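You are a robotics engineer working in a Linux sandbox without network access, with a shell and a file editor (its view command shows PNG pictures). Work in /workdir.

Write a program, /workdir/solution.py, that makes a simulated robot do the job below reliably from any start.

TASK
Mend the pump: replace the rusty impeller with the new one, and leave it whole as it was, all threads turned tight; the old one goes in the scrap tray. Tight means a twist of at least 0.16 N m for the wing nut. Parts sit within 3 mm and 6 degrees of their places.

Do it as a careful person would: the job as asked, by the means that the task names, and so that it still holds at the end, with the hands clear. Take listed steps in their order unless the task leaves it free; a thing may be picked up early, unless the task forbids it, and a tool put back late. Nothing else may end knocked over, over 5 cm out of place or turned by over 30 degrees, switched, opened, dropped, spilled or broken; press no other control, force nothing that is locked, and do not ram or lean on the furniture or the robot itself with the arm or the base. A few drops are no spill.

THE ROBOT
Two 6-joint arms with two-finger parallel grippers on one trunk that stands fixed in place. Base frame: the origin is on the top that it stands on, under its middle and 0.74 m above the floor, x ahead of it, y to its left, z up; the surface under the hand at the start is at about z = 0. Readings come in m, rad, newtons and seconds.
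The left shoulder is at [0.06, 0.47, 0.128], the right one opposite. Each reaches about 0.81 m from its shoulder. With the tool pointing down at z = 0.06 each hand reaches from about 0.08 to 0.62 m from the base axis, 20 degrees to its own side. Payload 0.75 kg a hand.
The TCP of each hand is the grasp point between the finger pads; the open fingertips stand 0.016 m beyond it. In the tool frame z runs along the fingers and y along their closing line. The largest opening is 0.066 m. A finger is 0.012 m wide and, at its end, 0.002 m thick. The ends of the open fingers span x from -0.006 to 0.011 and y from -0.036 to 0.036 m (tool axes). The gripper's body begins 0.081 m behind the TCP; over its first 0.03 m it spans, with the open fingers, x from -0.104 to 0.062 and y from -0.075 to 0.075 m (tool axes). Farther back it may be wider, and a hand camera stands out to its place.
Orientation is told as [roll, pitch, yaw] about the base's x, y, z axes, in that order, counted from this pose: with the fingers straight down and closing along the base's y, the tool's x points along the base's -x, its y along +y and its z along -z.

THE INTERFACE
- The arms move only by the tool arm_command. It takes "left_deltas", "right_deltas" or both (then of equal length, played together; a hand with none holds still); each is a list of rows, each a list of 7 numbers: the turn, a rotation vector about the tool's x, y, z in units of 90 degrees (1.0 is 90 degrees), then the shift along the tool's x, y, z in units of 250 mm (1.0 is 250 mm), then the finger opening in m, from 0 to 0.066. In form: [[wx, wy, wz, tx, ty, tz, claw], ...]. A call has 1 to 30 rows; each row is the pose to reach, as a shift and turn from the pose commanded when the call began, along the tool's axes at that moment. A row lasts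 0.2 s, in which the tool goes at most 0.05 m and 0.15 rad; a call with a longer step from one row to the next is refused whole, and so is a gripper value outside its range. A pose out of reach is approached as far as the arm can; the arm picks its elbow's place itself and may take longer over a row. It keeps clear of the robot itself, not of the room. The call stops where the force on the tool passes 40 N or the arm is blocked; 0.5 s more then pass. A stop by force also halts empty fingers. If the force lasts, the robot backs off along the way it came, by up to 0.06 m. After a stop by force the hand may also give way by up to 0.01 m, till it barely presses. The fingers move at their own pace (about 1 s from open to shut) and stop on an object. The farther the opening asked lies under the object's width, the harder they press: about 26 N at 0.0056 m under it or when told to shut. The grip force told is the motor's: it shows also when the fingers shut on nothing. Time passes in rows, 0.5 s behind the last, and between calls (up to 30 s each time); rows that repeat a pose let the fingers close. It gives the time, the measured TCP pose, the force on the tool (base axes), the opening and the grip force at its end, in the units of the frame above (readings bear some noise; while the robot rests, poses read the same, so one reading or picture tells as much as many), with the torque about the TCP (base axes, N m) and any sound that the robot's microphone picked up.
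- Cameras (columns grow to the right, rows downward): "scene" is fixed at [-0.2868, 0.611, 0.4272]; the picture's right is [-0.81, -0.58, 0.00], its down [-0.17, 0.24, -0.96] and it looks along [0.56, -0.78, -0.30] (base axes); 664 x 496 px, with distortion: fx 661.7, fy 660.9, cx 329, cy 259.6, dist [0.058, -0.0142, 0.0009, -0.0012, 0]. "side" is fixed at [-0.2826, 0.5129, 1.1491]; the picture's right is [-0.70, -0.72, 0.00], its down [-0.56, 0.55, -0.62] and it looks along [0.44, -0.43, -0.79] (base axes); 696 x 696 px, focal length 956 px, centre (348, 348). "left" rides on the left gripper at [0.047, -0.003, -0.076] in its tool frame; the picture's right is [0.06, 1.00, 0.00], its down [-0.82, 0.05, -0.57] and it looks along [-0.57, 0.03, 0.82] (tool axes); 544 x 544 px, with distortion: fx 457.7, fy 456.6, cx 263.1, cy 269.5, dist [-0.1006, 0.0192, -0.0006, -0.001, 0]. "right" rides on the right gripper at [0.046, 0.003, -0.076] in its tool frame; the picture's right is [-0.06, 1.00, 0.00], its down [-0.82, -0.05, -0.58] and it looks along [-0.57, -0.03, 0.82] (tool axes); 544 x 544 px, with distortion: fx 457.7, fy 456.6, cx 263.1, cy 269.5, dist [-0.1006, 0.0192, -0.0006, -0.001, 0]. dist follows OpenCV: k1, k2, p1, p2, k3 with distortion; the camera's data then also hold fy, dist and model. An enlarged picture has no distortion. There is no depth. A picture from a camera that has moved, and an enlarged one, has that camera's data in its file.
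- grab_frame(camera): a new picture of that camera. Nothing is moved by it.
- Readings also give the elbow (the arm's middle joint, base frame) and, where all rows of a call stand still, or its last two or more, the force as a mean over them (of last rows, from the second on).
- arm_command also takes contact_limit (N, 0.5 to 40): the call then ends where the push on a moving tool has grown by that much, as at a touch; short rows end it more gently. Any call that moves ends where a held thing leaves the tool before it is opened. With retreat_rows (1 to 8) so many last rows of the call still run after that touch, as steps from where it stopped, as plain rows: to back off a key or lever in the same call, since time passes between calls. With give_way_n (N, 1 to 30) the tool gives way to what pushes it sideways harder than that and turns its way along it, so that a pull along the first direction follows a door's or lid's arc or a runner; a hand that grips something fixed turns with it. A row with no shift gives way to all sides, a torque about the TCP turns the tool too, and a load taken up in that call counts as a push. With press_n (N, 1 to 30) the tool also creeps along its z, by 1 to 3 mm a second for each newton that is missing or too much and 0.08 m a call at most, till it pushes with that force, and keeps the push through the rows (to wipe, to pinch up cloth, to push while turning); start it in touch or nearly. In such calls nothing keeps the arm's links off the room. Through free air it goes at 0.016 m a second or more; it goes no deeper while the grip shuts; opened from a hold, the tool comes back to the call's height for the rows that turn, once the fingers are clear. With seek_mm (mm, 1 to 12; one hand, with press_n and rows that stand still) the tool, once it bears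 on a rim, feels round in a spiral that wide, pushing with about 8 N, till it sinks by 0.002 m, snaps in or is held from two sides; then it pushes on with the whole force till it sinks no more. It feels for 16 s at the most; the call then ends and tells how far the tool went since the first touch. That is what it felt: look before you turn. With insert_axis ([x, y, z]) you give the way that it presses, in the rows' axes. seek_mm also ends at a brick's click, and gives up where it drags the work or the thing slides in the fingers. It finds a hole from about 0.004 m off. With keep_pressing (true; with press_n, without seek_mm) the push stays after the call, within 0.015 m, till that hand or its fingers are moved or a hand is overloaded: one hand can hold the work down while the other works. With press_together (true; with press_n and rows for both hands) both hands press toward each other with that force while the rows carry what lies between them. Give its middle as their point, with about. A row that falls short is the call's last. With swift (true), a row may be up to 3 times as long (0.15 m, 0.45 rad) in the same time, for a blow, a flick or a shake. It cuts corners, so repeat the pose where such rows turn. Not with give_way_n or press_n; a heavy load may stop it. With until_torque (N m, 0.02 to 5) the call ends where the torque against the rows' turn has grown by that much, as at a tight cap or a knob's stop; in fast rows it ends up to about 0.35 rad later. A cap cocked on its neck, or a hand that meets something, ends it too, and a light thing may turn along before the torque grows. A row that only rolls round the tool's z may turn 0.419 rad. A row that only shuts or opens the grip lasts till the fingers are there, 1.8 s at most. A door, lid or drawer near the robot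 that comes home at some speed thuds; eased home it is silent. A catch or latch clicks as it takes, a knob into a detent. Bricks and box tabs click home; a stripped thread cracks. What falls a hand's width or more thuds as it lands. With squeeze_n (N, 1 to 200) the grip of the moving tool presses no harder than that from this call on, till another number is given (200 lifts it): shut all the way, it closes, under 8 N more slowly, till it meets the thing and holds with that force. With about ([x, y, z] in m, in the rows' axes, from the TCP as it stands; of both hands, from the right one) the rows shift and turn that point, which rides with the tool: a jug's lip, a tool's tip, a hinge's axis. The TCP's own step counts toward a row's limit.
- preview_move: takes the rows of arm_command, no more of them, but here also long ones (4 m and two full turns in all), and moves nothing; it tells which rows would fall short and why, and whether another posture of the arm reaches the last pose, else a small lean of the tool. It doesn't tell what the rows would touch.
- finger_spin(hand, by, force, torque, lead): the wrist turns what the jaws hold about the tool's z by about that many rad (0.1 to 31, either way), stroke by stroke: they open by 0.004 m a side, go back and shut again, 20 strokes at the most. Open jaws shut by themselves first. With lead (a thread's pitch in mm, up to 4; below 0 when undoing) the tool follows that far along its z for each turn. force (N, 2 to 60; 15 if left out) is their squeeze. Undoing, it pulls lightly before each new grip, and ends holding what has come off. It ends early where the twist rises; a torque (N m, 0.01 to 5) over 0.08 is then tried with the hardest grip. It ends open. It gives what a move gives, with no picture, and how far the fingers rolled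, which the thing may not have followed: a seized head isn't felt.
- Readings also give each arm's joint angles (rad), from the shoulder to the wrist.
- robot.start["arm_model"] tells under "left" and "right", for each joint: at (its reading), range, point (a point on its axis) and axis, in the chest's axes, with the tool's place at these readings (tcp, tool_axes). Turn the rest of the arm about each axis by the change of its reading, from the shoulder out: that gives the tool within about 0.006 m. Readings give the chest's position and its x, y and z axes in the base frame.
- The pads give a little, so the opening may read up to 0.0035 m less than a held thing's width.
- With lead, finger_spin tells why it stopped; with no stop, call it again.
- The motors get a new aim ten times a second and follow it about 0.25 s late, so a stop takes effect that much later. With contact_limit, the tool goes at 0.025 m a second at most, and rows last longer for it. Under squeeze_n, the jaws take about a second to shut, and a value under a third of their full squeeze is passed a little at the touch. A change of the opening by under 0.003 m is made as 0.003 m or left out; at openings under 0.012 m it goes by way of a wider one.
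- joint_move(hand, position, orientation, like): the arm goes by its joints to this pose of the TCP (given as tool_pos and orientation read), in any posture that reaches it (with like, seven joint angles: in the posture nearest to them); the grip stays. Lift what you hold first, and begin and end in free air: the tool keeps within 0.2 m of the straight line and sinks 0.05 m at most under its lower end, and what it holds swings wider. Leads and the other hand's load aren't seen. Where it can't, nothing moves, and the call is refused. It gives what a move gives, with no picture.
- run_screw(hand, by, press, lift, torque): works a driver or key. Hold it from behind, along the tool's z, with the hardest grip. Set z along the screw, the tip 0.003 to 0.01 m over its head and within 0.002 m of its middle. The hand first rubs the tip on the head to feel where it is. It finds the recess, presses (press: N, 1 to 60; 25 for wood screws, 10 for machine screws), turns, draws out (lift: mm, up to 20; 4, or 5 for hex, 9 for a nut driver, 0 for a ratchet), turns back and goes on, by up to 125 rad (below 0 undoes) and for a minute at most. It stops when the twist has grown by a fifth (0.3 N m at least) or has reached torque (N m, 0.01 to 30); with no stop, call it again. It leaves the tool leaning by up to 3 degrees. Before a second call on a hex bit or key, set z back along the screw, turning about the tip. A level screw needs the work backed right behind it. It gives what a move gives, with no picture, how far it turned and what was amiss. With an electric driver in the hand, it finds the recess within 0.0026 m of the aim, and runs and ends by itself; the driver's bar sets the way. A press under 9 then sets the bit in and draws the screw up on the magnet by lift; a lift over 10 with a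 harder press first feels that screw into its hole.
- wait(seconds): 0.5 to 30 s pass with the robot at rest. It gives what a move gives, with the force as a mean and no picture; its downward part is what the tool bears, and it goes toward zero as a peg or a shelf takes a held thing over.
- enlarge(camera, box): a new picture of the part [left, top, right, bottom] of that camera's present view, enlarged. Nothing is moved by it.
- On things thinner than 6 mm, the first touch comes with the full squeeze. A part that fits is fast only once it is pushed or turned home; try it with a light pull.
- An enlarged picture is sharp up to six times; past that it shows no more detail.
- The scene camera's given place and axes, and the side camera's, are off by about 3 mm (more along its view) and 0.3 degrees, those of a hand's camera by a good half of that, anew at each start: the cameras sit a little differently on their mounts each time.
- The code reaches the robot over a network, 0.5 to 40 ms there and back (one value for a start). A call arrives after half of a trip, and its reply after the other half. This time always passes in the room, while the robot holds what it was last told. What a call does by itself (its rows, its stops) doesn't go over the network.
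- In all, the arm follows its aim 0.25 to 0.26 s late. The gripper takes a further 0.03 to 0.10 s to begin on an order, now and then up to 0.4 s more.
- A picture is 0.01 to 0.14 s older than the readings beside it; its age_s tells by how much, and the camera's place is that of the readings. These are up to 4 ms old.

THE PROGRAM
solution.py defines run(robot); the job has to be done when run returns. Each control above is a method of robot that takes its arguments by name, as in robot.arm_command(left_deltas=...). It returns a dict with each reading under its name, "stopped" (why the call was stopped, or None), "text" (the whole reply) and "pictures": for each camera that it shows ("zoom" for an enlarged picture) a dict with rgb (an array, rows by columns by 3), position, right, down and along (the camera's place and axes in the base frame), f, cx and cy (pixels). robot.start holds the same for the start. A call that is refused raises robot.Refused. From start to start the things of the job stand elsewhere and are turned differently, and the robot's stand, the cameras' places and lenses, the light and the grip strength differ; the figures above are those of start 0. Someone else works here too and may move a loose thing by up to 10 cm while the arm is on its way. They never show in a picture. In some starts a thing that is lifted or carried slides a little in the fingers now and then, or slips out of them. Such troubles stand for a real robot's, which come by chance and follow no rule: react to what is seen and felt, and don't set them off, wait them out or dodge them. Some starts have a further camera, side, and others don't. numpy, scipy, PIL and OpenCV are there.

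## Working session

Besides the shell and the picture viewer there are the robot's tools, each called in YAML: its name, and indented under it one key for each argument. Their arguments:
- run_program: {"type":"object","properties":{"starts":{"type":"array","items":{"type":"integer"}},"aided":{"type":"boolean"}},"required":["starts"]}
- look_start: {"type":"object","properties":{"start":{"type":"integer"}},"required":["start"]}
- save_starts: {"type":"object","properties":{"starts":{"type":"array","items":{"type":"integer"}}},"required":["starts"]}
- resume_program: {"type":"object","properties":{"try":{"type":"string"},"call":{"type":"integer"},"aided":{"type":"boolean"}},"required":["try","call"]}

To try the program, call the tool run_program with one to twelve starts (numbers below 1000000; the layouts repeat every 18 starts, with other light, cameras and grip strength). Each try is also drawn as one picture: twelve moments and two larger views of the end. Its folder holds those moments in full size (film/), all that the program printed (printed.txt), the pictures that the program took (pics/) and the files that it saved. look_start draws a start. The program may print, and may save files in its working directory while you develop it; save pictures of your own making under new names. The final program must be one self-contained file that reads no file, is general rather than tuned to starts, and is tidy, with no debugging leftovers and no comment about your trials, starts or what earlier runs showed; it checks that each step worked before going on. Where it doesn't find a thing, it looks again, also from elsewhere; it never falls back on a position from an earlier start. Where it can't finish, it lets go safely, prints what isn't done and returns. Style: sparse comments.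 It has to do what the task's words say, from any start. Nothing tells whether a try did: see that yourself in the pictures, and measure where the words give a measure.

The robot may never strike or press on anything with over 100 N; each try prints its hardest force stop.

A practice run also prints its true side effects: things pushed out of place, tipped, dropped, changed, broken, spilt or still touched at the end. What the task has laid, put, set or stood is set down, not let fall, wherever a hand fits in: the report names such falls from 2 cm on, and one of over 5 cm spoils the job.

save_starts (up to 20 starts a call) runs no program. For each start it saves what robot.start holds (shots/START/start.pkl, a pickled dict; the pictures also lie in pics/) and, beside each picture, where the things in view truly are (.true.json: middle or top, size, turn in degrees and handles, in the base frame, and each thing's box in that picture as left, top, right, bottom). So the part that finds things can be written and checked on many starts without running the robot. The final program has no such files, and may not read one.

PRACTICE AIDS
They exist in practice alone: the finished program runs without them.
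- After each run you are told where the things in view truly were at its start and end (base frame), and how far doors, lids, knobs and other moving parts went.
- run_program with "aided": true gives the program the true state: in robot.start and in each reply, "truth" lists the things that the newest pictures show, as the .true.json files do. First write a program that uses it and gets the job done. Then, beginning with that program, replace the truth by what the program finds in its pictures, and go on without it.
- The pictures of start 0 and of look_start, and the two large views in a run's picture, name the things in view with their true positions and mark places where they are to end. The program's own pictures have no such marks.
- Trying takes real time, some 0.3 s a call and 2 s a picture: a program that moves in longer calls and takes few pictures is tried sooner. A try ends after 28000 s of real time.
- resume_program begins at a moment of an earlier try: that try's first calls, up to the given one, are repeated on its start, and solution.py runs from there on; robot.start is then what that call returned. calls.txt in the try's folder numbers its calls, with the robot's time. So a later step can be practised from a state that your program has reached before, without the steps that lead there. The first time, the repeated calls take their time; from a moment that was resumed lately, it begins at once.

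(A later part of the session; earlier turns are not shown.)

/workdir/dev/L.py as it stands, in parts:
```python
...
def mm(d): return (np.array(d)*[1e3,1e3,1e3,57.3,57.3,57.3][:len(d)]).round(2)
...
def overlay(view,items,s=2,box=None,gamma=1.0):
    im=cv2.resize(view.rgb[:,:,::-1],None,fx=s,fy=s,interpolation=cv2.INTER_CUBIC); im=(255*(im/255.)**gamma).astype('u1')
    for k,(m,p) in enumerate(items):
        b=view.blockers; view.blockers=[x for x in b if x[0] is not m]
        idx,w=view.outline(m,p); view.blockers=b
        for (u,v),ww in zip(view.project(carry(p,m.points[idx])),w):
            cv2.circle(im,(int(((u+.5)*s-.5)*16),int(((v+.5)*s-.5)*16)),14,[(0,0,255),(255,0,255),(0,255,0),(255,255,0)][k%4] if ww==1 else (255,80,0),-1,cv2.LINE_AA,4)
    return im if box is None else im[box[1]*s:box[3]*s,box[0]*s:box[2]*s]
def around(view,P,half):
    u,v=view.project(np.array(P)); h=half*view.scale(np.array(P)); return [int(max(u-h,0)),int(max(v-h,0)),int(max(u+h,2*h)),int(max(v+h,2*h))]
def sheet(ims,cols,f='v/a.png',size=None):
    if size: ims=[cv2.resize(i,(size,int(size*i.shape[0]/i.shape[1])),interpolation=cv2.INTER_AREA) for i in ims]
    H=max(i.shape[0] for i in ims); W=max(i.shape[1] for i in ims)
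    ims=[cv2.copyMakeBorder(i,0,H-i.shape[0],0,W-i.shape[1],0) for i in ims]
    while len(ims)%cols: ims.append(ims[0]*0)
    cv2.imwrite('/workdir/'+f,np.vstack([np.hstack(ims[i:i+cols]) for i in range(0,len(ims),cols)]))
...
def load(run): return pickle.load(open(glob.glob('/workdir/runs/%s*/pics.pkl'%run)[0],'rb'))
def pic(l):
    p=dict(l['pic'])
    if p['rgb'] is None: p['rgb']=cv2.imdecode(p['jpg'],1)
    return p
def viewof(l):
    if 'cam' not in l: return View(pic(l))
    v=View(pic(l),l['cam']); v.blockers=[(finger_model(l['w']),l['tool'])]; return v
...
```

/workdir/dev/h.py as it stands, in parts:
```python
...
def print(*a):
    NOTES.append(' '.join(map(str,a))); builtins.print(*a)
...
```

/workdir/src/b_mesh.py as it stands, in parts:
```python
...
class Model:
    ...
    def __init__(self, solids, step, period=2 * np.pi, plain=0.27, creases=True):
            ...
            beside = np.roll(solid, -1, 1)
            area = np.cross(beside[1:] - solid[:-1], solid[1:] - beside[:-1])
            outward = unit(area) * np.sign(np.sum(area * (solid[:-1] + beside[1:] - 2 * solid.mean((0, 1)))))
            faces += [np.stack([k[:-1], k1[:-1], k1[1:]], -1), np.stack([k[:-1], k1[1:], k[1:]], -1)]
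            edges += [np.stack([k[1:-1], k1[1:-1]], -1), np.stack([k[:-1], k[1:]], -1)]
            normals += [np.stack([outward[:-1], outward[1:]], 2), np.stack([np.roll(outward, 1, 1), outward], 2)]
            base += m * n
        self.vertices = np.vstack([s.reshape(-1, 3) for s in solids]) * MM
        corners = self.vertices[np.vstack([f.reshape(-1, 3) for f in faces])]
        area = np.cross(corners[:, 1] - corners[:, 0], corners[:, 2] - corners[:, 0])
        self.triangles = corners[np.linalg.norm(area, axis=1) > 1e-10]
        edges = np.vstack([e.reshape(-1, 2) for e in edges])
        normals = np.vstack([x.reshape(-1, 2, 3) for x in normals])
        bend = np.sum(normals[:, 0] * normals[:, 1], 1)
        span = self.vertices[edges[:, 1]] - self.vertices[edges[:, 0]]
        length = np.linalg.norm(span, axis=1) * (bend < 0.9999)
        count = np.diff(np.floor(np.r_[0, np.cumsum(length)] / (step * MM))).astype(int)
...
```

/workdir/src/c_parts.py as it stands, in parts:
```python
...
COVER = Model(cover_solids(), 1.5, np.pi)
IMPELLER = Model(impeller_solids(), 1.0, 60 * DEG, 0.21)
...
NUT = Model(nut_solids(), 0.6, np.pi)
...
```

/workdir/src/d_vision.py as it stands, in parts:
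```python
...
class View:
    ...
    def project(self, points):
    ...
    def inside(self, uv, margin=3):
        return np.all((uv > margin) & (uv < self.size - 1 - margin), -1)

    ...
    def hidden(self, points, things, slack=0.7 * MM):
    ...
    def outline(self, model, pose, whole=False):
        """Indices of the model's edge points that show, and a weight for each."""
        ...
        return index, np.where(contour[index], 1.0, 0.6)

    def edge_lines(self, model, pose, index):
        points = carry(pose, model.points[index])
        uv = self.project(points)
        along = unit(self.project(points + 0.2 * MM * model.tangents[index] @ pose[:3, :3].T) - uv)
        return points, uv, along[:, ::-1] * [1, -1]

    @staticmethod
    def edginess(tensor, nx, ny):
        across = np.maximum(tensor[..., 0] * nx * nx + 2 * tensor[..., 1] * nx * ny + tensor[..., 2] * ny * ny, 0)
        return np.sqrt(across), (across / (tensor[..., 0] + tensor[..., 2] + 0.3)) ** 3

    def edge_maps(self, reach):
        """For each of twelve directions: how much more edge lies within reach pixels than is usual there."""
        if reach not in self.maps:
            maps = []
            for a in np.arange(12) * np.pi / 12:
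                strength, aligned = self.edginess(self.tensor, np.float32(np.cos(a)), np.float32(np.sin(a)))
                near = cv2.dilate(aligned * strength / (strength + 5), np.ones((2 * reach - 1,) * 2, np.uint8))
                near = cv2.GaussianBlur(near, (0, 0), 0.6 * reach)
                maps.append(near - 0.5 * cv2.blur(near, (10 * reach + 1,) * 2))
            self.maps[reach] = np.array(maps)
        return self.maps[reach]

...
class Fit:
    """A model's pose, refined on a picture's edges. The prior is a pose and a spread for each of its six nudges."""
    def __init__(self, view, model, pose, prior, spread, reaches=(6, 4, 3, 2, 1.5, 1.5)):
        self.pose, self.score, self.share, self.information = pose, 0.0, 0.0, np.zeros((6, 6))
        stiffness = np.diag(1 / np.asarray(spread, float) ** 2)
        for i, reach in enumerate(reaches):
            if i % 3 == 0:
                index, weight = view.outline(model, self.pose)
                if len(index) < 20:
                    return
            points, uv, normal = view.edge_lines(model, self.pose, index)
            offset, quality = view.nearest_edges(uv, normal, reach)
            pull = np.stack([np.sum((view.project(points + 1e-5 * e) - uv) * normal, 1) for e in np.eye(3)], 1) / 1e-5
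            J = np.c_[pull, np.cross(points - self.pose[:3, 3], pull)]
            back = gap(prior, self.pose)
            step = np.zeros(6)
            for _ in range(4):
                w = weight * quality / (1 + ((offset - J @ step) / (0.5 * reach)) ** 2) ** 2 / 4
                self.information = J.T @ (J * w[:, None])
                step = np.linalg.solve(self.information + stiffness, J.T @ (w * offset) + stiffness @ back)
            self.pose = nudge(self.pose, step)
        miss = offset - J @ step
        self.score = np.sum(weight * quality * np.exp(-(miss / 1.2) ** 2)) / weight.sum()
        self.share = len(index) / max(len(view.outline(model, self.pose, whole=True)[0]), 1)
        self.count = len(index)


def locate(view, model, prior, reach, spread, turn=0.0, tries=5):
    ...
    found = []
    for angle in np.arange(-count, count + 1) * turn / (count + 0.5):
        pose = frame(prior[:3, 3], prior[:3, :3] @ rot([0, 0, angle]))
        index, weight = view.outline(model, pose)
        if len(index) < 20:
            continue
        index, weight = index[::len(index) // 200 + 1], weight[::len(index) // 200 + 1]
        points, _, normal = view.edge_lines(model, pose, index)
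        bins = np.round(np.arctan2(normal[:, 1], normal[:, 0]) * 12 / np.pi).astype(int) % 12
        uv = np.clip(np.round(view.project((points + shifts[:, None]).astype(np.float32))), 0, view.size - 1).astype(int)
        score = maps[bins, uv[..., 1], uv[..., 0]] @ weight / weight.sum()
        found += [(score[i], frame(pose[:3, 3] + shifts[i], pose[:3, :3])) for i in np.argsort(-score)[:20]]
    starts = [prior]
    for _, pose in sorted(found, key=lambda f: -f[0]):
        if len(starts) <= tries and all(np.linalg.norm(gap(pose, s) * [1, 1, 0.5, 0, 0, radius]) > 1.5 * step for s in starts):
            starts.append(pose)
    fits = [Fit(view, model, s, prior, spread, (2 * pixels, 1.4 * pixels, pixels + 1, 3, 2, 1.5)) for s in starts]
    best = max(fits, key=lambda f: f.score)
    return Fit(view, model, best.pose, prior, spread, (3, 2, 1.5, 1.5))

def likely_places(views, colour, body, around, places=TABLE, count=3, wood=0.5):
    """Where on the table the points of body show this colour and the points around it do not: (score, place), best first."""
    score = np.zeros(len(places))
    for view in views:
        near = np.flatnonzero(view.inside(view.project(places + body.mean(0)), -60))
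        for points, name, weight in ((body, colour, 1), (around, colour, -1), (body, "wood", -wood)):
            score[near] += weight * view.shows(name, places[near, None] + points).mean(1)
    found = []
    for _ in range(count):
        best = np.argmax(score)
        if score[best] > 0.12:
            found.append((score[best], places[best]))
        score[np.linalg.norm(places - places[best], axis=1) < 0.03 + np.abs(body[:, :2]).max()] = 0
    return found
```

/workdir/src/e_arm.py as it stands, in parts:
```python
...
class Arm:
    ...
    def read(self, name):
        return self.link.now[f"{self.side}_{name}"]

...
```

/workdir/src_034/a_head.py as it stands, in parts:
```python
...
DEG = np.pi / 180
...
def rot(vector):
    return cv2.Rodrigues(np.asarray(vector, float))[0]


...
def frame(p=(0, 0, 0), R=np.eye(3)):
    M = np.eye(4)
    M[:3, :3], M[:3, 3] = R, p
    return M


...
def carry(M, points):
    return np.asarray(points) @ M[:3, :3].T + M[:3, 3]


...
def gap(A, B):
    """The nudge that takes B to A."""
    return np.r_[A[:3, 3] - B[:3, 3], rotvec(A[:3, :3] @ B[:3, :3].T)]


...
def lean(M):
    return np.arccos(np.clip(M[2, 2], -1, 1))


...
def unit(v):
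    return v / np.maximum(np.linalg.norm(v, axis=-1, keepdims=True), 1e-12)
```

View /workdir/runs/037_start25/film.png

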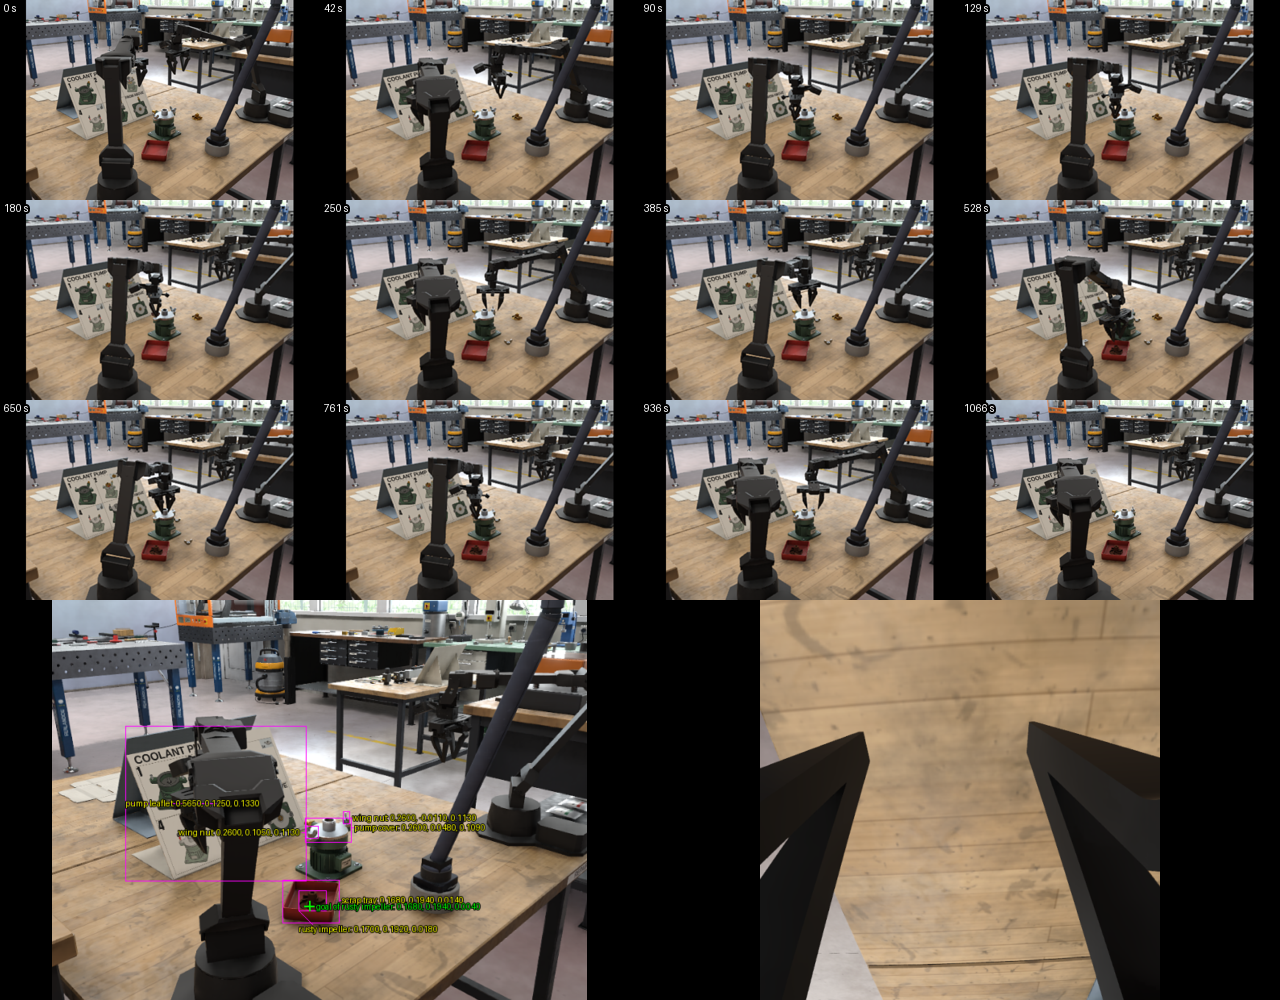

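```bash
cd /workdir && cp solution.py dev/sol_037.py && cp -r src src_037 && ls runs/036_start21 && tail -30 runs/036_start21/notes.txt | cut -c1-200 && cat dev/geo.py | head -70
```

```text
calls.txt
film
film.png
notes.txt
pics
pics.pkl
printed.txt
solution.py
[368] inspect cover score 0.05 share 0.71 [ 3.8  2.3 -0.  -0.  -0.  -2.9] | true [ 199.   -23.2 -103.    -0.    -0.    -6.9] tilt 13
[370] inspect cover score 0.06 share 0.96 [ 10.9   6.9   0.1   0.   -0.  -86.7] | true [  68.  -222.6 -102.9    0.    -0.    89.3] tilt 13
[376] inspect cover score 0.07 share 1.00 [ -5.   -1.2  -0.2  -0.   -0.  -33.4] | true [ 184.2 -104.7 -103.2   -0.    -0.   -37.4] tilt 13
[379] inspect cover score 0.05 share 0.83 [  2.7 -11.    0.    0.    0.  -11.6] | true [ 227.9  125.5 -103.     0.     0.   -15.6] tilt 13
[384] inspect cover score 0.04 share 1.00 [-9.7 -2.3  0.   0.  -0.  -5. ] | true [ 233.5 -411.8 -103.     0.    -0.    -9. ] tilt 13
[386] inspect cover score 0.01 share 0.99 [ 7.5  9.5  0.1  0.   0.  -5.4] | true [ 286.7 -484.1 -102.9    0.     0.    -9.4] tilt 13
[391] inspect cover score 0.05 share 0.98 [10.3 -6.2 -0.1 -0.  -0.   0.2] | true [ 157.5  160.3 -103.1   -0.    -0.    -3.8] tilt 13
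[391] inspect cover score 0.10 share 0.18 [ 35.  -23.7   0.1  -0.    0.  -26. ] | true [ 266.2  112.7 -102.9   -0.     0.   -30. ] tilt 13
[397] inspect cover score 0.06 share 1.00 [-9.7 -9.8  0.   0.  -0.  -5.1] | true [  41.5  204.7 -103.     0.     0.    -9.1] tilt 13
[403] inspect cover score 0.03 share 0.58 [ 10.3  -6.    0.1   0.    0.  -14.4] | true [ 295.5  154.5 -102.9    0.     0.   -18.4] tilt 13
While trying to take off the cover: the cover was not found
[406] ==== t406, t=755
fell cover at [256.3 -45.4 136.9] pump [314.8  -4.5 100. ]
[409] inspect cover score 0.06 share 0.87 [ 7.3 -8.7  0.   0.   0.  -2.8] | true [ -45.1  -47.6 -103.     0.     0.    -6.8] tilt 13
[414] inspect cover score 0.05 share 1.00 [ 5.9 -3.3  0.1 -0.  -0.  82.8] | true [ 153.1   55.2 -102.9   -0.    -0.    78.8] tilt 13
[417] inspect cover score 0.07 share 1.00 [ 6.5 10.3  0.   0.   0.  -6.1] | true [ 189.7 -147.2 -103.     0.     0.   -10.1] tilt 13
[422] inspect cover score 0.07 share 1.00 [  3.2  -8.    4.    0.    0.  -35.1] | true [ 90.4 116.4 -99.    0.    0.  -39.1] tilt 13
[424] inspect cover score 0.06 share 1.00 [ -0.2 -10.3   0.    0.    0.   81.4] | true [  39.   186.2 -103.     0.     0.    77.4] tilt 13
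[429] inspect cover score 0.04 share 1.00 [ -4.9   8.5  -0.   -0.   -0.  -72.9] | true [ 166.3 -173.  -103.    -0.    -0.   -76.9] tilt 13
[431] inspect cover score 0.05 share 0.74 [ 3.8 -4.1 -0.   0.   0.  -6.4] | true [ 198.9  -23.7 -103.     0.     0.   -10.4] tilt 13
[437] inspect cover score 0.05 share 0.67 [ 4.3  1.9 -0.   0.   0.  -5. ] | true [ 199.4  -35.7 -103.     0.     0.    -9. ] tilt 13
[439] inspect cover score 0.08 share 0.95 [ 6.4  3.9  0.  -0.  -0.  31.4] | true [  57.6 -213.6 -103.    -0.    -0.    27.4] tilt 13
[447] inspect cover score 0.02 share 0.98 [-8.7  3.3 -0.  -0.  -0.   0.1] | true [ 234.5 -430.3 -103.    -0.    -0.    -3.9] tilt 13
[452] inspect cover score 0.05 share 0.99 [10.1 -7.7 -0.  -0.  -0.   0.2] | true [ 157.3  158.7 -103.    -0.    -0.    -3.8] tilt 13
[452] inspect cover score 0.12 share 0.19 [ 33.9 -26.8   0.1   0.    0.  -26.2] | true [ 265.1  109.7 -102.9    0.     0.   -30.2] tilt 13
[458] inspect cover score 0.03 share 0.51 [ 1.2  5.2 -0.   0.  -0.   6.8] | true [ 202.4   39.6 -103.     0.    -0.     2.8] tilt 13
[460] inspect cover score 0.05 share 1.00 [ 0.9  3.7 -0.1  0.   0.  54.1] | true [  58.1  230.2 -103.1    0.     0.    50.1] tilt 13
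[466] inspect cover score 0.03 share 0.57 [ 10.3  -5.8   0.    0.    0.  -13.1] | true [ 295.5  154.7 -103.     0.     0.   -17.1] tilt 13
While trying to take off the cover: the cover was not found
FAILED take off the cover
G=dict(fa2=-28,fb2=28,fi2=6,fo2=27,cw=11,cy=69,cr=7,px=55,py=60,pr=10,pz=6,bx=44,by=49,wr=7,wz=7.2,mr=40,mz=58,tx=56,ty=20,tz0=16,tz1=50,hr=44,hz0=68,hz1=96,
 lw=11,ly=69,lr=7,lz0=84,oy=-22,oz=82,orad=10.5,ox=78,ox2=85,ohex=13,ob=7,ox3=100,
 cz0=96.3,cz1=102,cc=1.0,nr=15,ni=11.5,nz=126,nc=1.0,br=16,bz0=119,bz1=123.5,
 ur=8.3,uz=12,uc=0.8,ui=4.3,wt=1.7,w0x=7,w0z=2,w1x=14,w1z=7.5,w2x=19.5,w2z=15,w3z=19.5,w4x=16,w4z=22,w5x=11.3,w5z=20.3,w6x=6.5,w6z=12,
 fa0=-2,fb0=8,fz0=16,fi0=0,fo0=1.5,fa1=-24,fb1=18,fi1=3.8,fo1=20)
def body(g):
    g=type('g',(),g)
    along_x=lambda s:s[...,[2,0,1]]
    S=[prism((rounded(g.px,g.py,g.pr),0),(rounded(g.px,g.py,g.pr),g.pz)),
       lathe([(0,5),(g.mr,5),(g.mr,g.mz),(25,g.mz),(25,g.hz0)]),
       prism((rounded(10,g.ty,2,(10-g.tx,0)),g.tz0),(rounded(10,g.ty,2,(10-g.tx,0)),g.tz1)),
       lathe([(0,g.hz0),(g.hr,g.hz0),(g.hr,g.hz1),(0,g.hz1)],n=48),
       along_x(lathe([(0,20),(g.orad,20),(g.orad,g.ox+1)],(g.oy,g.oz),24)),
       along_x(lathe([(0,g.ox),(g.ohex,g.ox),(g.ohex,g.ox2),(0,g.ox2)],(g.oy,g.oz),6,g.__dict__.get('ph',0))),
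       along_x(lathe([(g.ob,g.ox2-1),(g.ob,g.ox3),(0,g.ox3)],(g.oy,g.oz),24))]
    for s in (1,-1):
        o=rounded(g.lw,17,g.lr,(0,s*(g.ly-17))); S.append(prism((o,g.lz0),(o,g.hz1-.2)))
        for t in (1,-1): S.append(lathe([(g.wr,5),(g.wr,g.wz),(0,g.wz)],(t*g.bx,s*g.by),20))
    return S
def eared(radius,half,reach,corner):
    a0=np.arccos(half/radius); a=np.linspace(-a0,a0,21)
    side=np.vstack([radius*np.c_[np.cos(a),np.sin(a)],rounded(half,reach,corner)[:12]])
    return np.vstack([side,-side])
def cover(g):
    g=type('g',(),g)
    o=eared(44,g.cw,g.cy,g.cr); o2=eared(44-g.cc,g.cw-g.cc,g.cy-g.cc,g.cr-g.cc)
    return [prism((o,g.cz0),(o,102-g.cc),(o2,102)),
       lathe([(g.nr,100),(g.nr,g.bz0),(g.br,g.bz0+g.br-g.nr),(g.br,g.bz1-g.br+g.nr),(g.nr,g.bz1),(g.nr,g.nz-g.nc),(g.nr-g.nc,g.nz),(g.ni,g.nz),(g.ni,100)])]
def nut(g):
    g=type('g',(),g)
    w=np.array([(g.w0x,g.w0z),(g.w1x,g.w1z),(g.w2x,g.w2z),(g.w2x,g.w3z),(g.w4x,g.w4z),(g.w5x,g.w5z),(g.w6x,g.w6z)])
    W=prism((w,-g.wt),(w,g.wt))[...,[0,2,1]]
    return [lathe([(g.ui,0),(g.ur,0),(g.ur,g.uz-g.uc),(g.ur-g.uc,g.uz),(g.ui,g.uz),(g.ui,0)],n=24),W,turned(W,np.pi)]
def closed(g): return body(g)+cover(g)+[s+[0,y,g['cz1']] for s in nut(g) for y in (58,-58)]
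def fingers(g,w):
    g=type('g',(),g); h=w*500
    box=lambda a,b,i,o:np.array([(a,h+i),(b,h+i),(b,h+o),(a,h+o)])
    F=prism((box(g.fa0,g.fb0,g.fi0,g.fo0),g.fz0),(box(g.fa1,g.fb1,g.fi1,g.fo1),-28),(box(g.fa2,g.fb2,g.fi2,g.fo2),-45))
    return [F,F*[1,-1,1]]

if os.path.exists('/workdir/dev/G.json'): G.update(json.load(open('/workdir/dev/G.json')))
def bundle(build,obs,free,step,reaches,spread,save=True):
    """obs: list of [view,pose,args]; refines G[free] and the poses"""
    for reach in reaches:
        H=np.zeros((len(free),)*2); b=np.zeros(len(free)); keep=[]; cache={}; sc=[]
        for o in obs:
            v,pose,args=o[:3]
            if args not in cache:
                m=Model(build(G,*args),step,creases=build is not fingers); dV=[]
                for k in free:
                    g=dict(G); g[k]+=0.01; V=np.vstack([s.reshape(-1,3) for s in build(g,*args)])*MM-m.vertices
                    dV.append((V[m.ends[:,0]]*(1-m.along[:,None])+V[m.ends[:,1]]*m.along[:,None])/0.01)
                cache[args]=(m,np.array(dV))
            m,dV=cache[args]
            idx,wt=v.outline(m,pose); pts,uv,nrm=v.edge_lines(m,pose,idx); off,q=v.nearest_edges(uv,nrm,reach)
            pull=np.stack([np.sum((v.project(pts+1e-5*e)-uv)*nrm,1) for e in np.eye(3)],1)/1e-5
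            J=np.c_[pull,np.cross(pts-pose[:3,3],pull)]; Jg=np.einsum('knj,nj->nk',dV[:,idx]@pose[:3,:3].T,pull)
            w=wt*q/(1+(off/(0.6*reach))**2)**2; sc.append(np.sum(wt*q*np.exp(-(off/1.2)**2))/wt.sum())
            S=np.diag(1/np.array(spread)**2); A=J.T@(J*w[:,None])+S; B=J.T@(Jg*w[:,None]); c=J.T@(w*off)+(S@gap(o[3],pose) if len(o)>3 else 0)
            Ai=np.linalg.inv(A); H+=Jg.T@(Jg*w[:,None])-B.T@Ai@B; b+=Jg.T@(w*off)-B.T@Ai@c; keep.append((Ai,B,c))
        d=np.linalg.solve(H+np.eye(len(free))*2,b)
        for k,x in zip(free,d): G[k]+=x
        for o,(Ai,B,c) in zip(obs,keep): o[1]=nudge(o[1],Ai@(c-B@d))
    print('score %.3f'%np.mean(sc),' '.join('%s=%.2f'%(k,G[k]) for k in free))
    if save: json.dump(G,open('/workdir/dev/G.json','w'))
```

```bash
cd /workdir && cat > dev/t14.py <<'EOF'
exec(open('/workdir/dev/L.py').read())
L,k=load('036_start21')
print({a:b[0] for a,b in k['states'].items()})
ls=[l for l in L if 262<=l['n']<=290]
for l in ls: print(l['n'],l['h'],[(x['name'],x['centre'],x['tilt'],x['yaw']) for x in l['truth'] if 'cover' in x['name']], l['tool'][:3,3] if 'tool' in l else '')
sheet([pic(l)['rgb'][:,:,::-1].copy() for l in ls[:6]],3)
EOF
python3 dev/t14.py
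```

```text
{'s0': 31, 's1': 33, 's2': 36, 's3': 152, 's4': 254, 't266': 266, 't337': 337, 't406': 406}
264 right [('pump cover', [0.311, -0.003, 0.14], 2, -89.0)] [ 0.314 -0.004  0.16 ]
270 right [('pump cover', [0.304, -0.005, 0.12], 13, -86.0)] [ 0.221 -0.064  0.134]
272 right [('pump cover', [0.304, -0.005, 0.12], 13, -86.0)] [ 0.177 -0.047  0.2  ]
276 left [('pump cover', [0.304, -0.005, 0.12], 13, -86.0)] [0.451 0.094 0.139]
279 right [('pump cover', [0.304, -0.005, 0.12], 13, -86.0)] [ 0.52  -0.199  0.18 ]
281 right [('pump cover', [0.304, -0.005, 0.12], 13, -86.0)] [ 0.252 -0.123  0.201]
284 left [('pump cover', [0.304, -0.005, 0.12], 13, -86.0)] [0.344 0.137 0.135]
286 left [('pump cover', [0.304, -0.005, 0.12], 13, -86.0)] [0.194 0.429 0.135]
288 left [('pump cover', [0.304, -0.005, 0.12], 13, -86.0)] [0.115 0.159 0.2  ]
```

View /workdir/v/a.png

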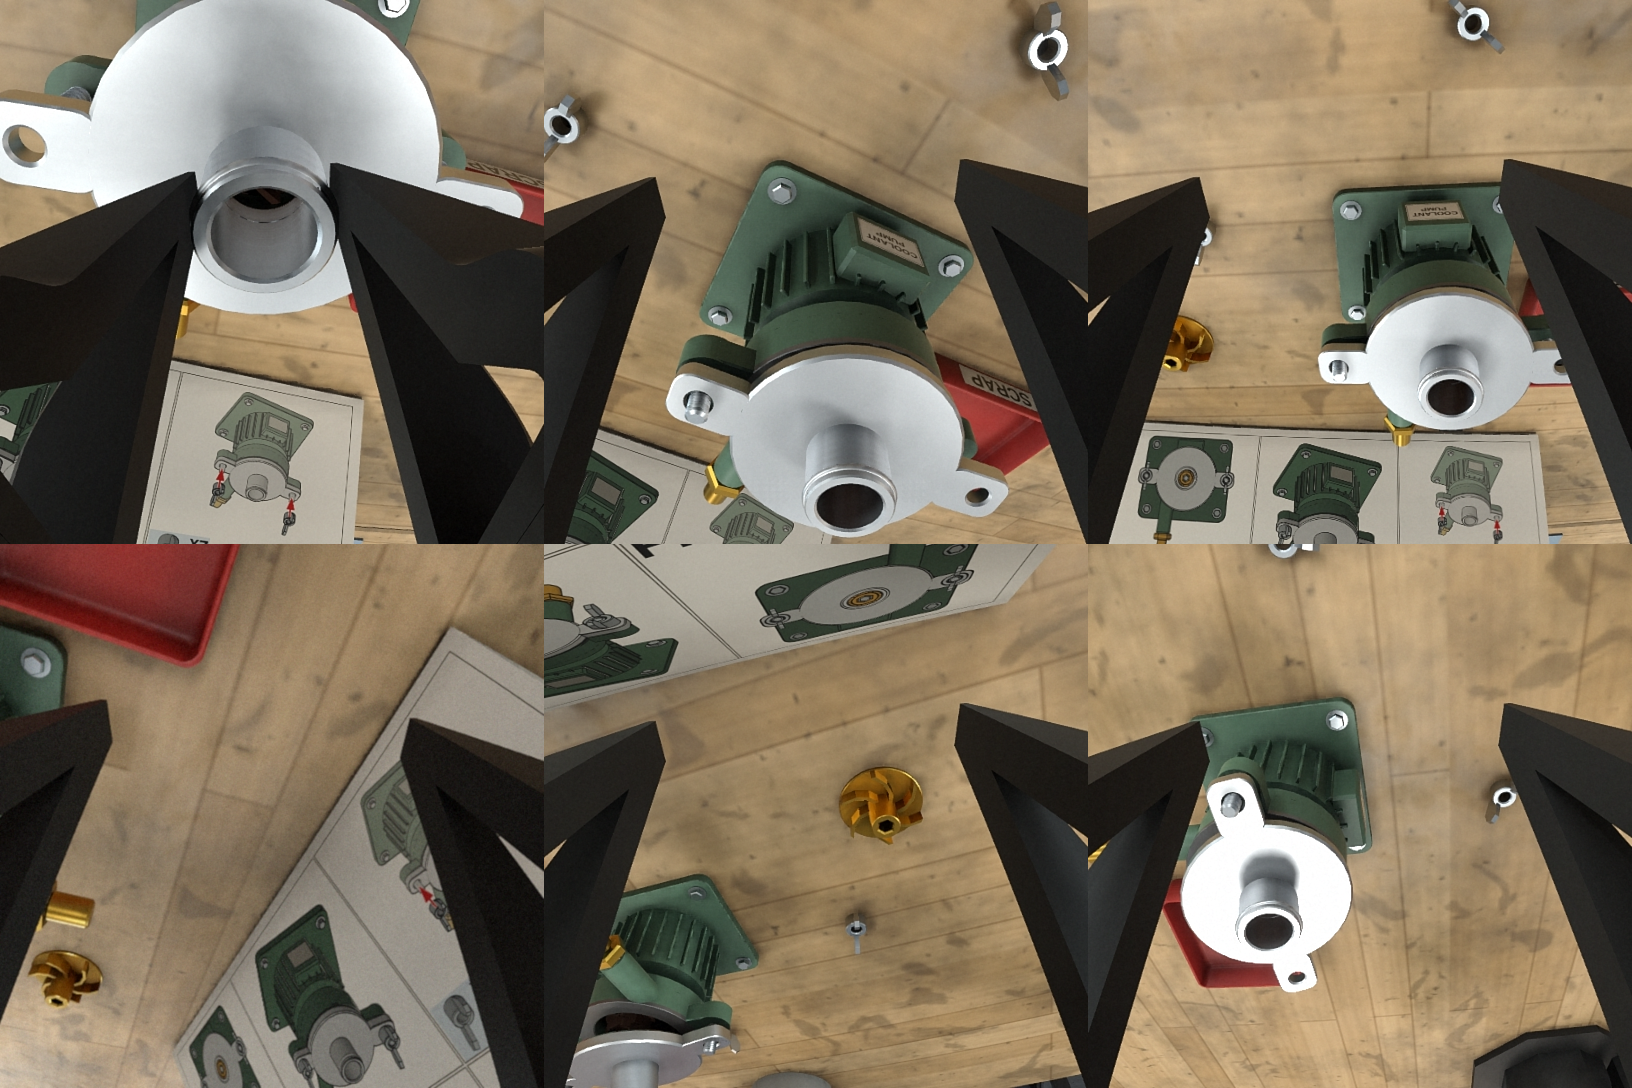

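```bash
cd /workdir && python3 - <<'EOF'
import re
p='src/b_mesh.py'; s=open(p).read()
s=s.replace("""        corners = self.vertices[np.vstack""","""        self.middle = (self.vertices.min(0) + self.vertices.max(0)) / 2
        corners = self.vertices[np.vstack""")
open(p,'w').write(s)
p='src/d_vision.py'; s=open(p).read()
s=s.replace('''def likely_places(''','''def locate_anyhow(view, model, centre, reach, tries=24):
    """Fits of a thing that may lie any way up, within reach of the line of sight to centre and about as far away."""
    eye, scale = view.pose[:3, 3], view.scale(centre)
    ray, radius = unit(centre - eye), np.percentile(np.linalg.norm(model.points - model.middle, axis=1), 80)
    pixels = int(np.clip(round(scale * radius / 14), 2, 8))
    steps = np.arange(-int(reach * scale / (1.5 * pixels)), int(reach * scale / (1.5 * pixels)) + 1) * int(1.5 * pixels)
    shifts = np.stack(np.meshgrid(steps, steps), -1).reshape(-1, 2)
    maps, found = view.edge_maps(pixels), []
    for tilt in np.arange(0, 181, 12) * DEG:
        for spin in np.arange(0, model.period, 12 * DEG / (np.sin(tilt) + 0.01)):
            R = swing([0, 0, 1], -ray) @ rot([tilt, 0, 0]) @ rot([0, 0, spin])
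            index, weight = view.outline(model, frame(centre, R) @ frame(-model.middle), whole=True)
            worth = weight.sum() ** 0.3
            index, weight = index[::len(index) // 120 + 1], weight[::len(index) // 120 + 1]
            for roll in np.arange(40) * 9 * DEG:
                pose = frame(centre, rot(roll * ray) @ R) @ frame(-model.middle)
                _, uv, normal = view.edge_lines(model, pose, index)
                cells = (view.direction(normal) * view.size[1] + np.round(uv[:, 1])) * view.size[0] + np.round(uv[:, 0])
                score = maps.take(cells.astype(int) + shifts @ [[1], [view.size[0]]], mode="clip") @ weight / weight.sum()
                found.append((worth * score.max(), pose, shifts[np.argmax(score)]))
    starts = []
    for _, pose, shift in sorted(found, key=lambda f: -f[0])[:600]:
        sight = unit(view.pose[:3, :3] @ [*(view.project(centre) + shift - view.centre) / view.focal, 1])
        pose = frame(eye, swing(ray, sight)) @ frame(-eye) @ pose
        if len(starts) < tries and all(np.linalg.norm(gap(pose, s) / ([radius] * 3 + [1] * 3)) > 0.3 for s in starts):
            starts.append(pose)
    return [Fit(view, model, s, s, [.02] * 3 + [.3] * 3, np.array([2.5, 2, 1.5, 1.2, 1, 0.7, 0, 0, 0]) * pixels + 1.5) for s in starts]


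def likely_places(''')
s=s.replace('''    def edge_maps(self''','''    @staticmethod
    def direction(normal):
        return np.round(np.arctan2(normal[:, 1], normal[:, 0]) * 12 / np.pi).astype(int) % 12

    def edge_maps(self''')
s=s.replace('''        bins = np.round(np.arctan2(normal[:, 1], normal[:, 0]) * 12 / np.pi).astype(int) % 12
''','').replace("score = maps[bins, uv[..., 1]","score = maps[view.direction(normal), uv[..., 1]")
s=s.replace("self.pose, self.score, self.share, self.information = pose, 0.0, 0.0, np.zeros((6, 6))","self.pose, self.score, self.share, self.count, self.information = pose, 0.0, 0.0, 0, np.zeros((6, 6))")
open(p,'w').write(s)
p='src/a_head.py'; s=open(p).read()
s=s.rstrip('\n')+'''


def swing(a, b):
    """The shortest turn that takes the unit vector a to b."""
    axis = np.cross(a, b)
    return rot(unit(axis) * np.arctan2(np.linalg.norm(axis), np.dot(a, b)))
'''
open(p,'w').write(s)
EOF
cat > dev/t15.py <<'EOF'
exec(open('/workdir/dev/L.py').read())
import re
for f in sorted(glob.glob('/workdir/runs/03[3-6]*/notes.txt')):
    t=open(f).read(); m=[(a,int(b)) for a,b in re.findall(r'\[\d+\] inspect (\w+ ?\w*).*tilt (\d+)',t) if int(b)>4]
    if m: print(f,len(m),set(m))
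import pickle
s=pickle.load(open(glob.glob('/workdir/shots/*/start.pkl')[0],'rb'))
print(np.array(s['arm_model']['left']['range']).T, s['arm_model']['left']['at'])
EOF
python3 dev/t15.py; grep -n -E 'inspect|last look|shut|grip' runs/036_start10/notes.txt | sed -n '/\[39[0-9]\]/,/\[46/p' | tail -22 | cut -c1-180
```

```text
/workdir/runs/035_start11/notes.txt 4 {('new impeller', 40)}
/workdir/runs/036_start21/notes.txt 51 {('cover score', 13)}
[[-3.054 -1.815  0.     0.035 -3.054 -1.833 -3.054]
 [ 3.054  1.222  0.     3.107  3.054  2.199  3.054]] [0.89274, 0.25883, 0.00017, 1.0746, 0.0014, 1.82893, 0.88698]
```

```bash
cd /workdir && grep -E '^\[(40[0-9]|4[1-5][0-9])\]' runs/036_start10/notes.txt | cut -c1-175; echo; grep -E 'While|fell|tilt 40|FAILED' runs/035_start11/notes.txt | cut -c1-175 | head; grep -l -E 'nut.*(slipped|not found)' runs/0*/printed.txt
```

```text
[403] rocked 0.0230 [  5.9 -10.   30.8  -0.9   0.    0.3] 5.7587 7.8942
[405] grip rusty impeller score 0.30 share 0.80 [-0.3  0.1 -0.2  0.7 -0.1  3.7] | true [ 0.4 -0.4  0.3  0.1  0.3  1. ] tilt 0
[406] STOP stopped in row 8 (left hand): the held thing left the tool; the comman
[407] ==== t407, t=507
[411] inspect scrap tray score 0.47 share 1.00 [  0.3  -0.9   0.6  -0.    0.1 -75.2] | true [-1.5  0.6  0.6 -0.   0.1 -0.2] tilt 0
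[413] inspect rusty impeller score 0.04 share 1.00 [  5.    2.8   0.    0.    0.  -31.8]
[413] inspect rusty impeller score 0.11 share 0.18 [24.6  4.4  4.2 -0.   0.  16.9]
[417] inspect rusty impeller score 0.37 share 1.00 [-13.   -2.8   0.9   0.1  -0.   15.1] | true [-0.3 -0.7  0.9  0.  -0.1  0.1] tilt 0
[419] inspect rusty impeller score 0.35 share 1.00 [ 0.2 -0.5  0.6 -0.   0.  15.8] | true [-0.2 -1.2  0.6  0.   0.   0.8] tilt 0
[425] last look rusty impeller score 0.29 share 0.97 [-0.4  0.4  0.4 -0.   0.  -1. ] | true [-0.5 -0.9  1.  -0.   0.  -0.2] tilt 0
[429] shut rusty impeller 0.0170
[430] STOP stopped in row 3 (left hand): the held thing left the tool; the comman
[431] ==== t431, t=538
[435] inspect scrap tray score 0.47 share 1.00 [  0.1   0.    0.4  -0.    0.1 -75.3] | true [-1.4  0.6  0.4  0.   0.1 -0.3] tilt 0
[437] inspect rusty impeller score 0.35 share 1.00 [ 0.1 -0.4  0.8 -0.   0.  15.4] | true [-0.9 -1.4  0.8  0.   0.1  0.4] tilt 0
[439] inspect rusty impeller score 0.35 share 1.00 [-0.   0.3  0.8 -0.   0.  15.5] | true [-0.9 -1.1  0.8  0.   0.   0.5] tilt 0
[443] last look rusty impeller score 0.29 share 0.97 [ 0.   0.3  0.   0.   0.  -1.1] | true [-0.9 -0.8  0.8  0.   0.  -0.6] tilt 0
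[449] shut rusty impeller 0.0170
[451] grip rusty impeller score 0.28 share 0.77 [-0.2  0.1  0.4  0.   0.2  1.8] | true [-1.  -0.9  1.   0.3  0.2  1.2] tilt 0
[453] inspect scrap tray score 0.51 share 0.47 [ -0.2   0.2   0.6  -0.    0.  -75.3] | true [-1.6  0.8  0.6  0.   0.  -0.3] tilt 0
[455] grip rusty impeller score 0.30 share 0.77 [-0.1 -0.   0.1 -0.1 -0.1  0. ] | true [-2.5  1.2  1.2 -0.3 -0.1  2. ] tilt 0
[455] tray scrap tray score 0.48 share 0.41 [-0.2  0.6 -0.2  0.   0.   0.1] | true [-1.8  1.3  0.5  0.   0.  -0.2] tilt 0
[457] set down rusty impeller [ 0.8 -1.2  0.6 -0.1 -0.2 -0.4]

While trying to fit the new impeller: the new impeller does not go home
[577] seat new impeller score 0.13 share 1.00 [  0.9  -1.1   8.6  -0.3  -0.3 -18.9] | true [10.9 -2.1 -3.4  0.1 -0.5  5.1] tilt 40
[579] seat new impeller score 0.09 share 1.00 [-0.4  0.2 11.4  0.7  0.2 19.8] | true [  9.6  -0.8  -0.6   0.4   0.7 -16.2] tilt 40
While trying to fit the new impeller: the new impeller does not show on its seat
fell new impeller at [208.1  -7.4  85.5] pump [209.2  -7.4 100. ]
[582] inspect new impeller score 0.00 share 0.00 [0. 0. 6. 0. 0. 0.] | true [  8.9  -0.9 -86.   -0.   -0.   24. ] tilt 40
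[598] inspect new impeller score 0.03 share 1.00 [ -7.5   8.3  -0.   -0.    0.  -17.1] | true [ 303.3 -317.3  -92.    -0.    -0.     6.9] tilt 40
While trying to fit the new impeller: the new impeller was not found
fell new impeller at [208.1  -7.4  85.5] pump [209.2  -7.4 100. ]
[609] inspect new impeller score 0.00 share 0.00 [0. 0. 6. 0. 0. 0.] | true [  8.9  -0.9 -86.   -0.   -0.   24. ] tilt 40
runs/034_start4/printed.txt
runs/037_start25/printed.txt
```

```bash
cd /workdir && cat > dev/t15.py <<'EOF'
exec(open('/workdir/dev/L.py').read())
ims=[]
for run,name,n0,model,col in (('036_start21','pump cover',266,COVER,'grey'),('035_start11','new impeller',576,IMPELLER,'brass'),('034_start4','wing nut',0,NUT,'grey')):
    L,k=load(run); c=0
    for l in L:
        if l['n']<n0 or 'cam' not in l: continue
        t=[x for x in l['truth'] if x['name']==name and 'centre' in x and x['tilt']>8]
        if not t: continue
        C=np.array(t[0]['centre'])+k['off']; v=viewof(l)
        if not v.inside(v.project(C),70) or v.hidden(C[None],v.blockers)[0] or np.linalg.norm(C-v.pose[:3,3])>0.3: continue
        guess=np.r_[k['pump'][:2,3],0.11] if C[2]>0.06 else C*[1,1,0]+[0.008,0.005,0.012]
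        t0=time.time(); fits=locate_anyhow(v,model,guess,0.05 if C[2]>.06 else 0.02)
        fits.sort(key=lambda f:-f.score*f.count**.3)
        print(run,l['n'],'dist %.3f'%np.linalg.norm(C-v.pose[:3,3]),'true tilt',t[0]['tilt'],'%.1fs'%(time.time()-t0))
        for f in fits[:4]: print('   %.2f %d share %.2f'%(f.score,f.count,f.share),mm(carry(f.pose,model.middle)-C),'%.0f'%(lean(f.pose)/DEG))
        ims.append(overlay(v,[(model,fits[0].pose)],2,around(v,C,0.07 if C[2]>.06 else .035)))
        c+=1
        if c>=4: break
sheet(ims,4,size=380)
EOF
python3 dev/t15.py
```

```text
036_start21 270 dist 0.176 true tilt 13 3.4s
   0.46 864 share 1.00 [-0.05  0.93  2.04] 13
   0.46 864 share 0.99 [-0.05  0.93  2.05] 13
   0.46 864 share 0.99 [-0.05  0.93  2.05] 13
   0.46 864 share 0.99 [-0.05  0.93  2.05] 13
036_start21 272 dist 0.241 true tilt 13 3.1s
   0.50 897 share 0.93 [-0.12  0.79  1.43] 13
   0.50 896 share 0.93 [-0.09  0.8   1.4 ] 13
   0.50 896 share 0.93 [-0.08  0.8   1.38] 13
   0.50 897 share 0.93 [-0.1   0.8   1.41] 13
036_start21 281 dist 0.236 true tilt 13 3.3s
   0.49 945 share 1.00 [0.31 0.43 1.84] 13
   0.49 945 share 1.00 [0.32 0.43 1.84] 13
   0.49 945 share 1.00 [0.31 0.43 1.84] 13
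   0.49 944 share 1.00 [0.32 0.42 1.84] 13
036_start21 340 dist 0.179 true tilt 13 3.6s
   0.45 871 share 1.00 [-0.25  0.84  2.26] 13
   0.45 871 share 1.00 [-0.23  0.85  2.25] 13
   0.45 867 share 1.00 [-0.24  0.85  2.25] 13
   0.45 869 share 1.00 [-0.26  0.84  2.28] 13
035_start11 577 dist 0.141 true tilt 40 2.0s
   0.40 989 share 1.00 [-0.03 -0.88  0.98] 40
   0.40 988 share 1.00 [-0.02 -0.88  0.96] 40
   0.40 989 share 1.00 [-0.02 -0.88  0.96] 40
   0.40 988 share 1.00 [-0.04 -0.88  0.99] 40
035_start11 579 dist 0.144 true tilt 40 2.0s
   0.44 890 share 1.00 [ 0.61 -0.23 -0.44] 40
   0.44 890 share 1.00 [ 0.61 -0.23 -0.44] 40
   0.44 891 share 1.00 [ 0.61 -0.23 -0.44] 40
   0.44 891 share 1.00 [ 0.61 -0.23 -0.44] 40
035_start11 582 dist 0.133 true tilt 40 1.9s
   0.36 909 share 0.96 [ 0.55 -0.35  0.12] 40
   0.36 909 share 0.96 [ 0.47 -0.32  0.23] 40
   0.36 909 share 0.96 [ 0.48 -0.33  0.22] 40
   0.36 909 share 0.96 [ 0.58 -0.35  0.06] 40
035_start11 584 dist 0.205 true tilt 40 1.4s
   0.63 272 share 1.04 [ 15.43  -1.32 -17.39] 136
   0.61 272 share 1.02 [ 15.42  -1.34 -17.3 ] 136
   0.60 272 share 1.01 [ 12.4   -1.05 -19.14] 155
   0.41 963 share 1.03 [-0.24 -0.53  0.05] 40
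```

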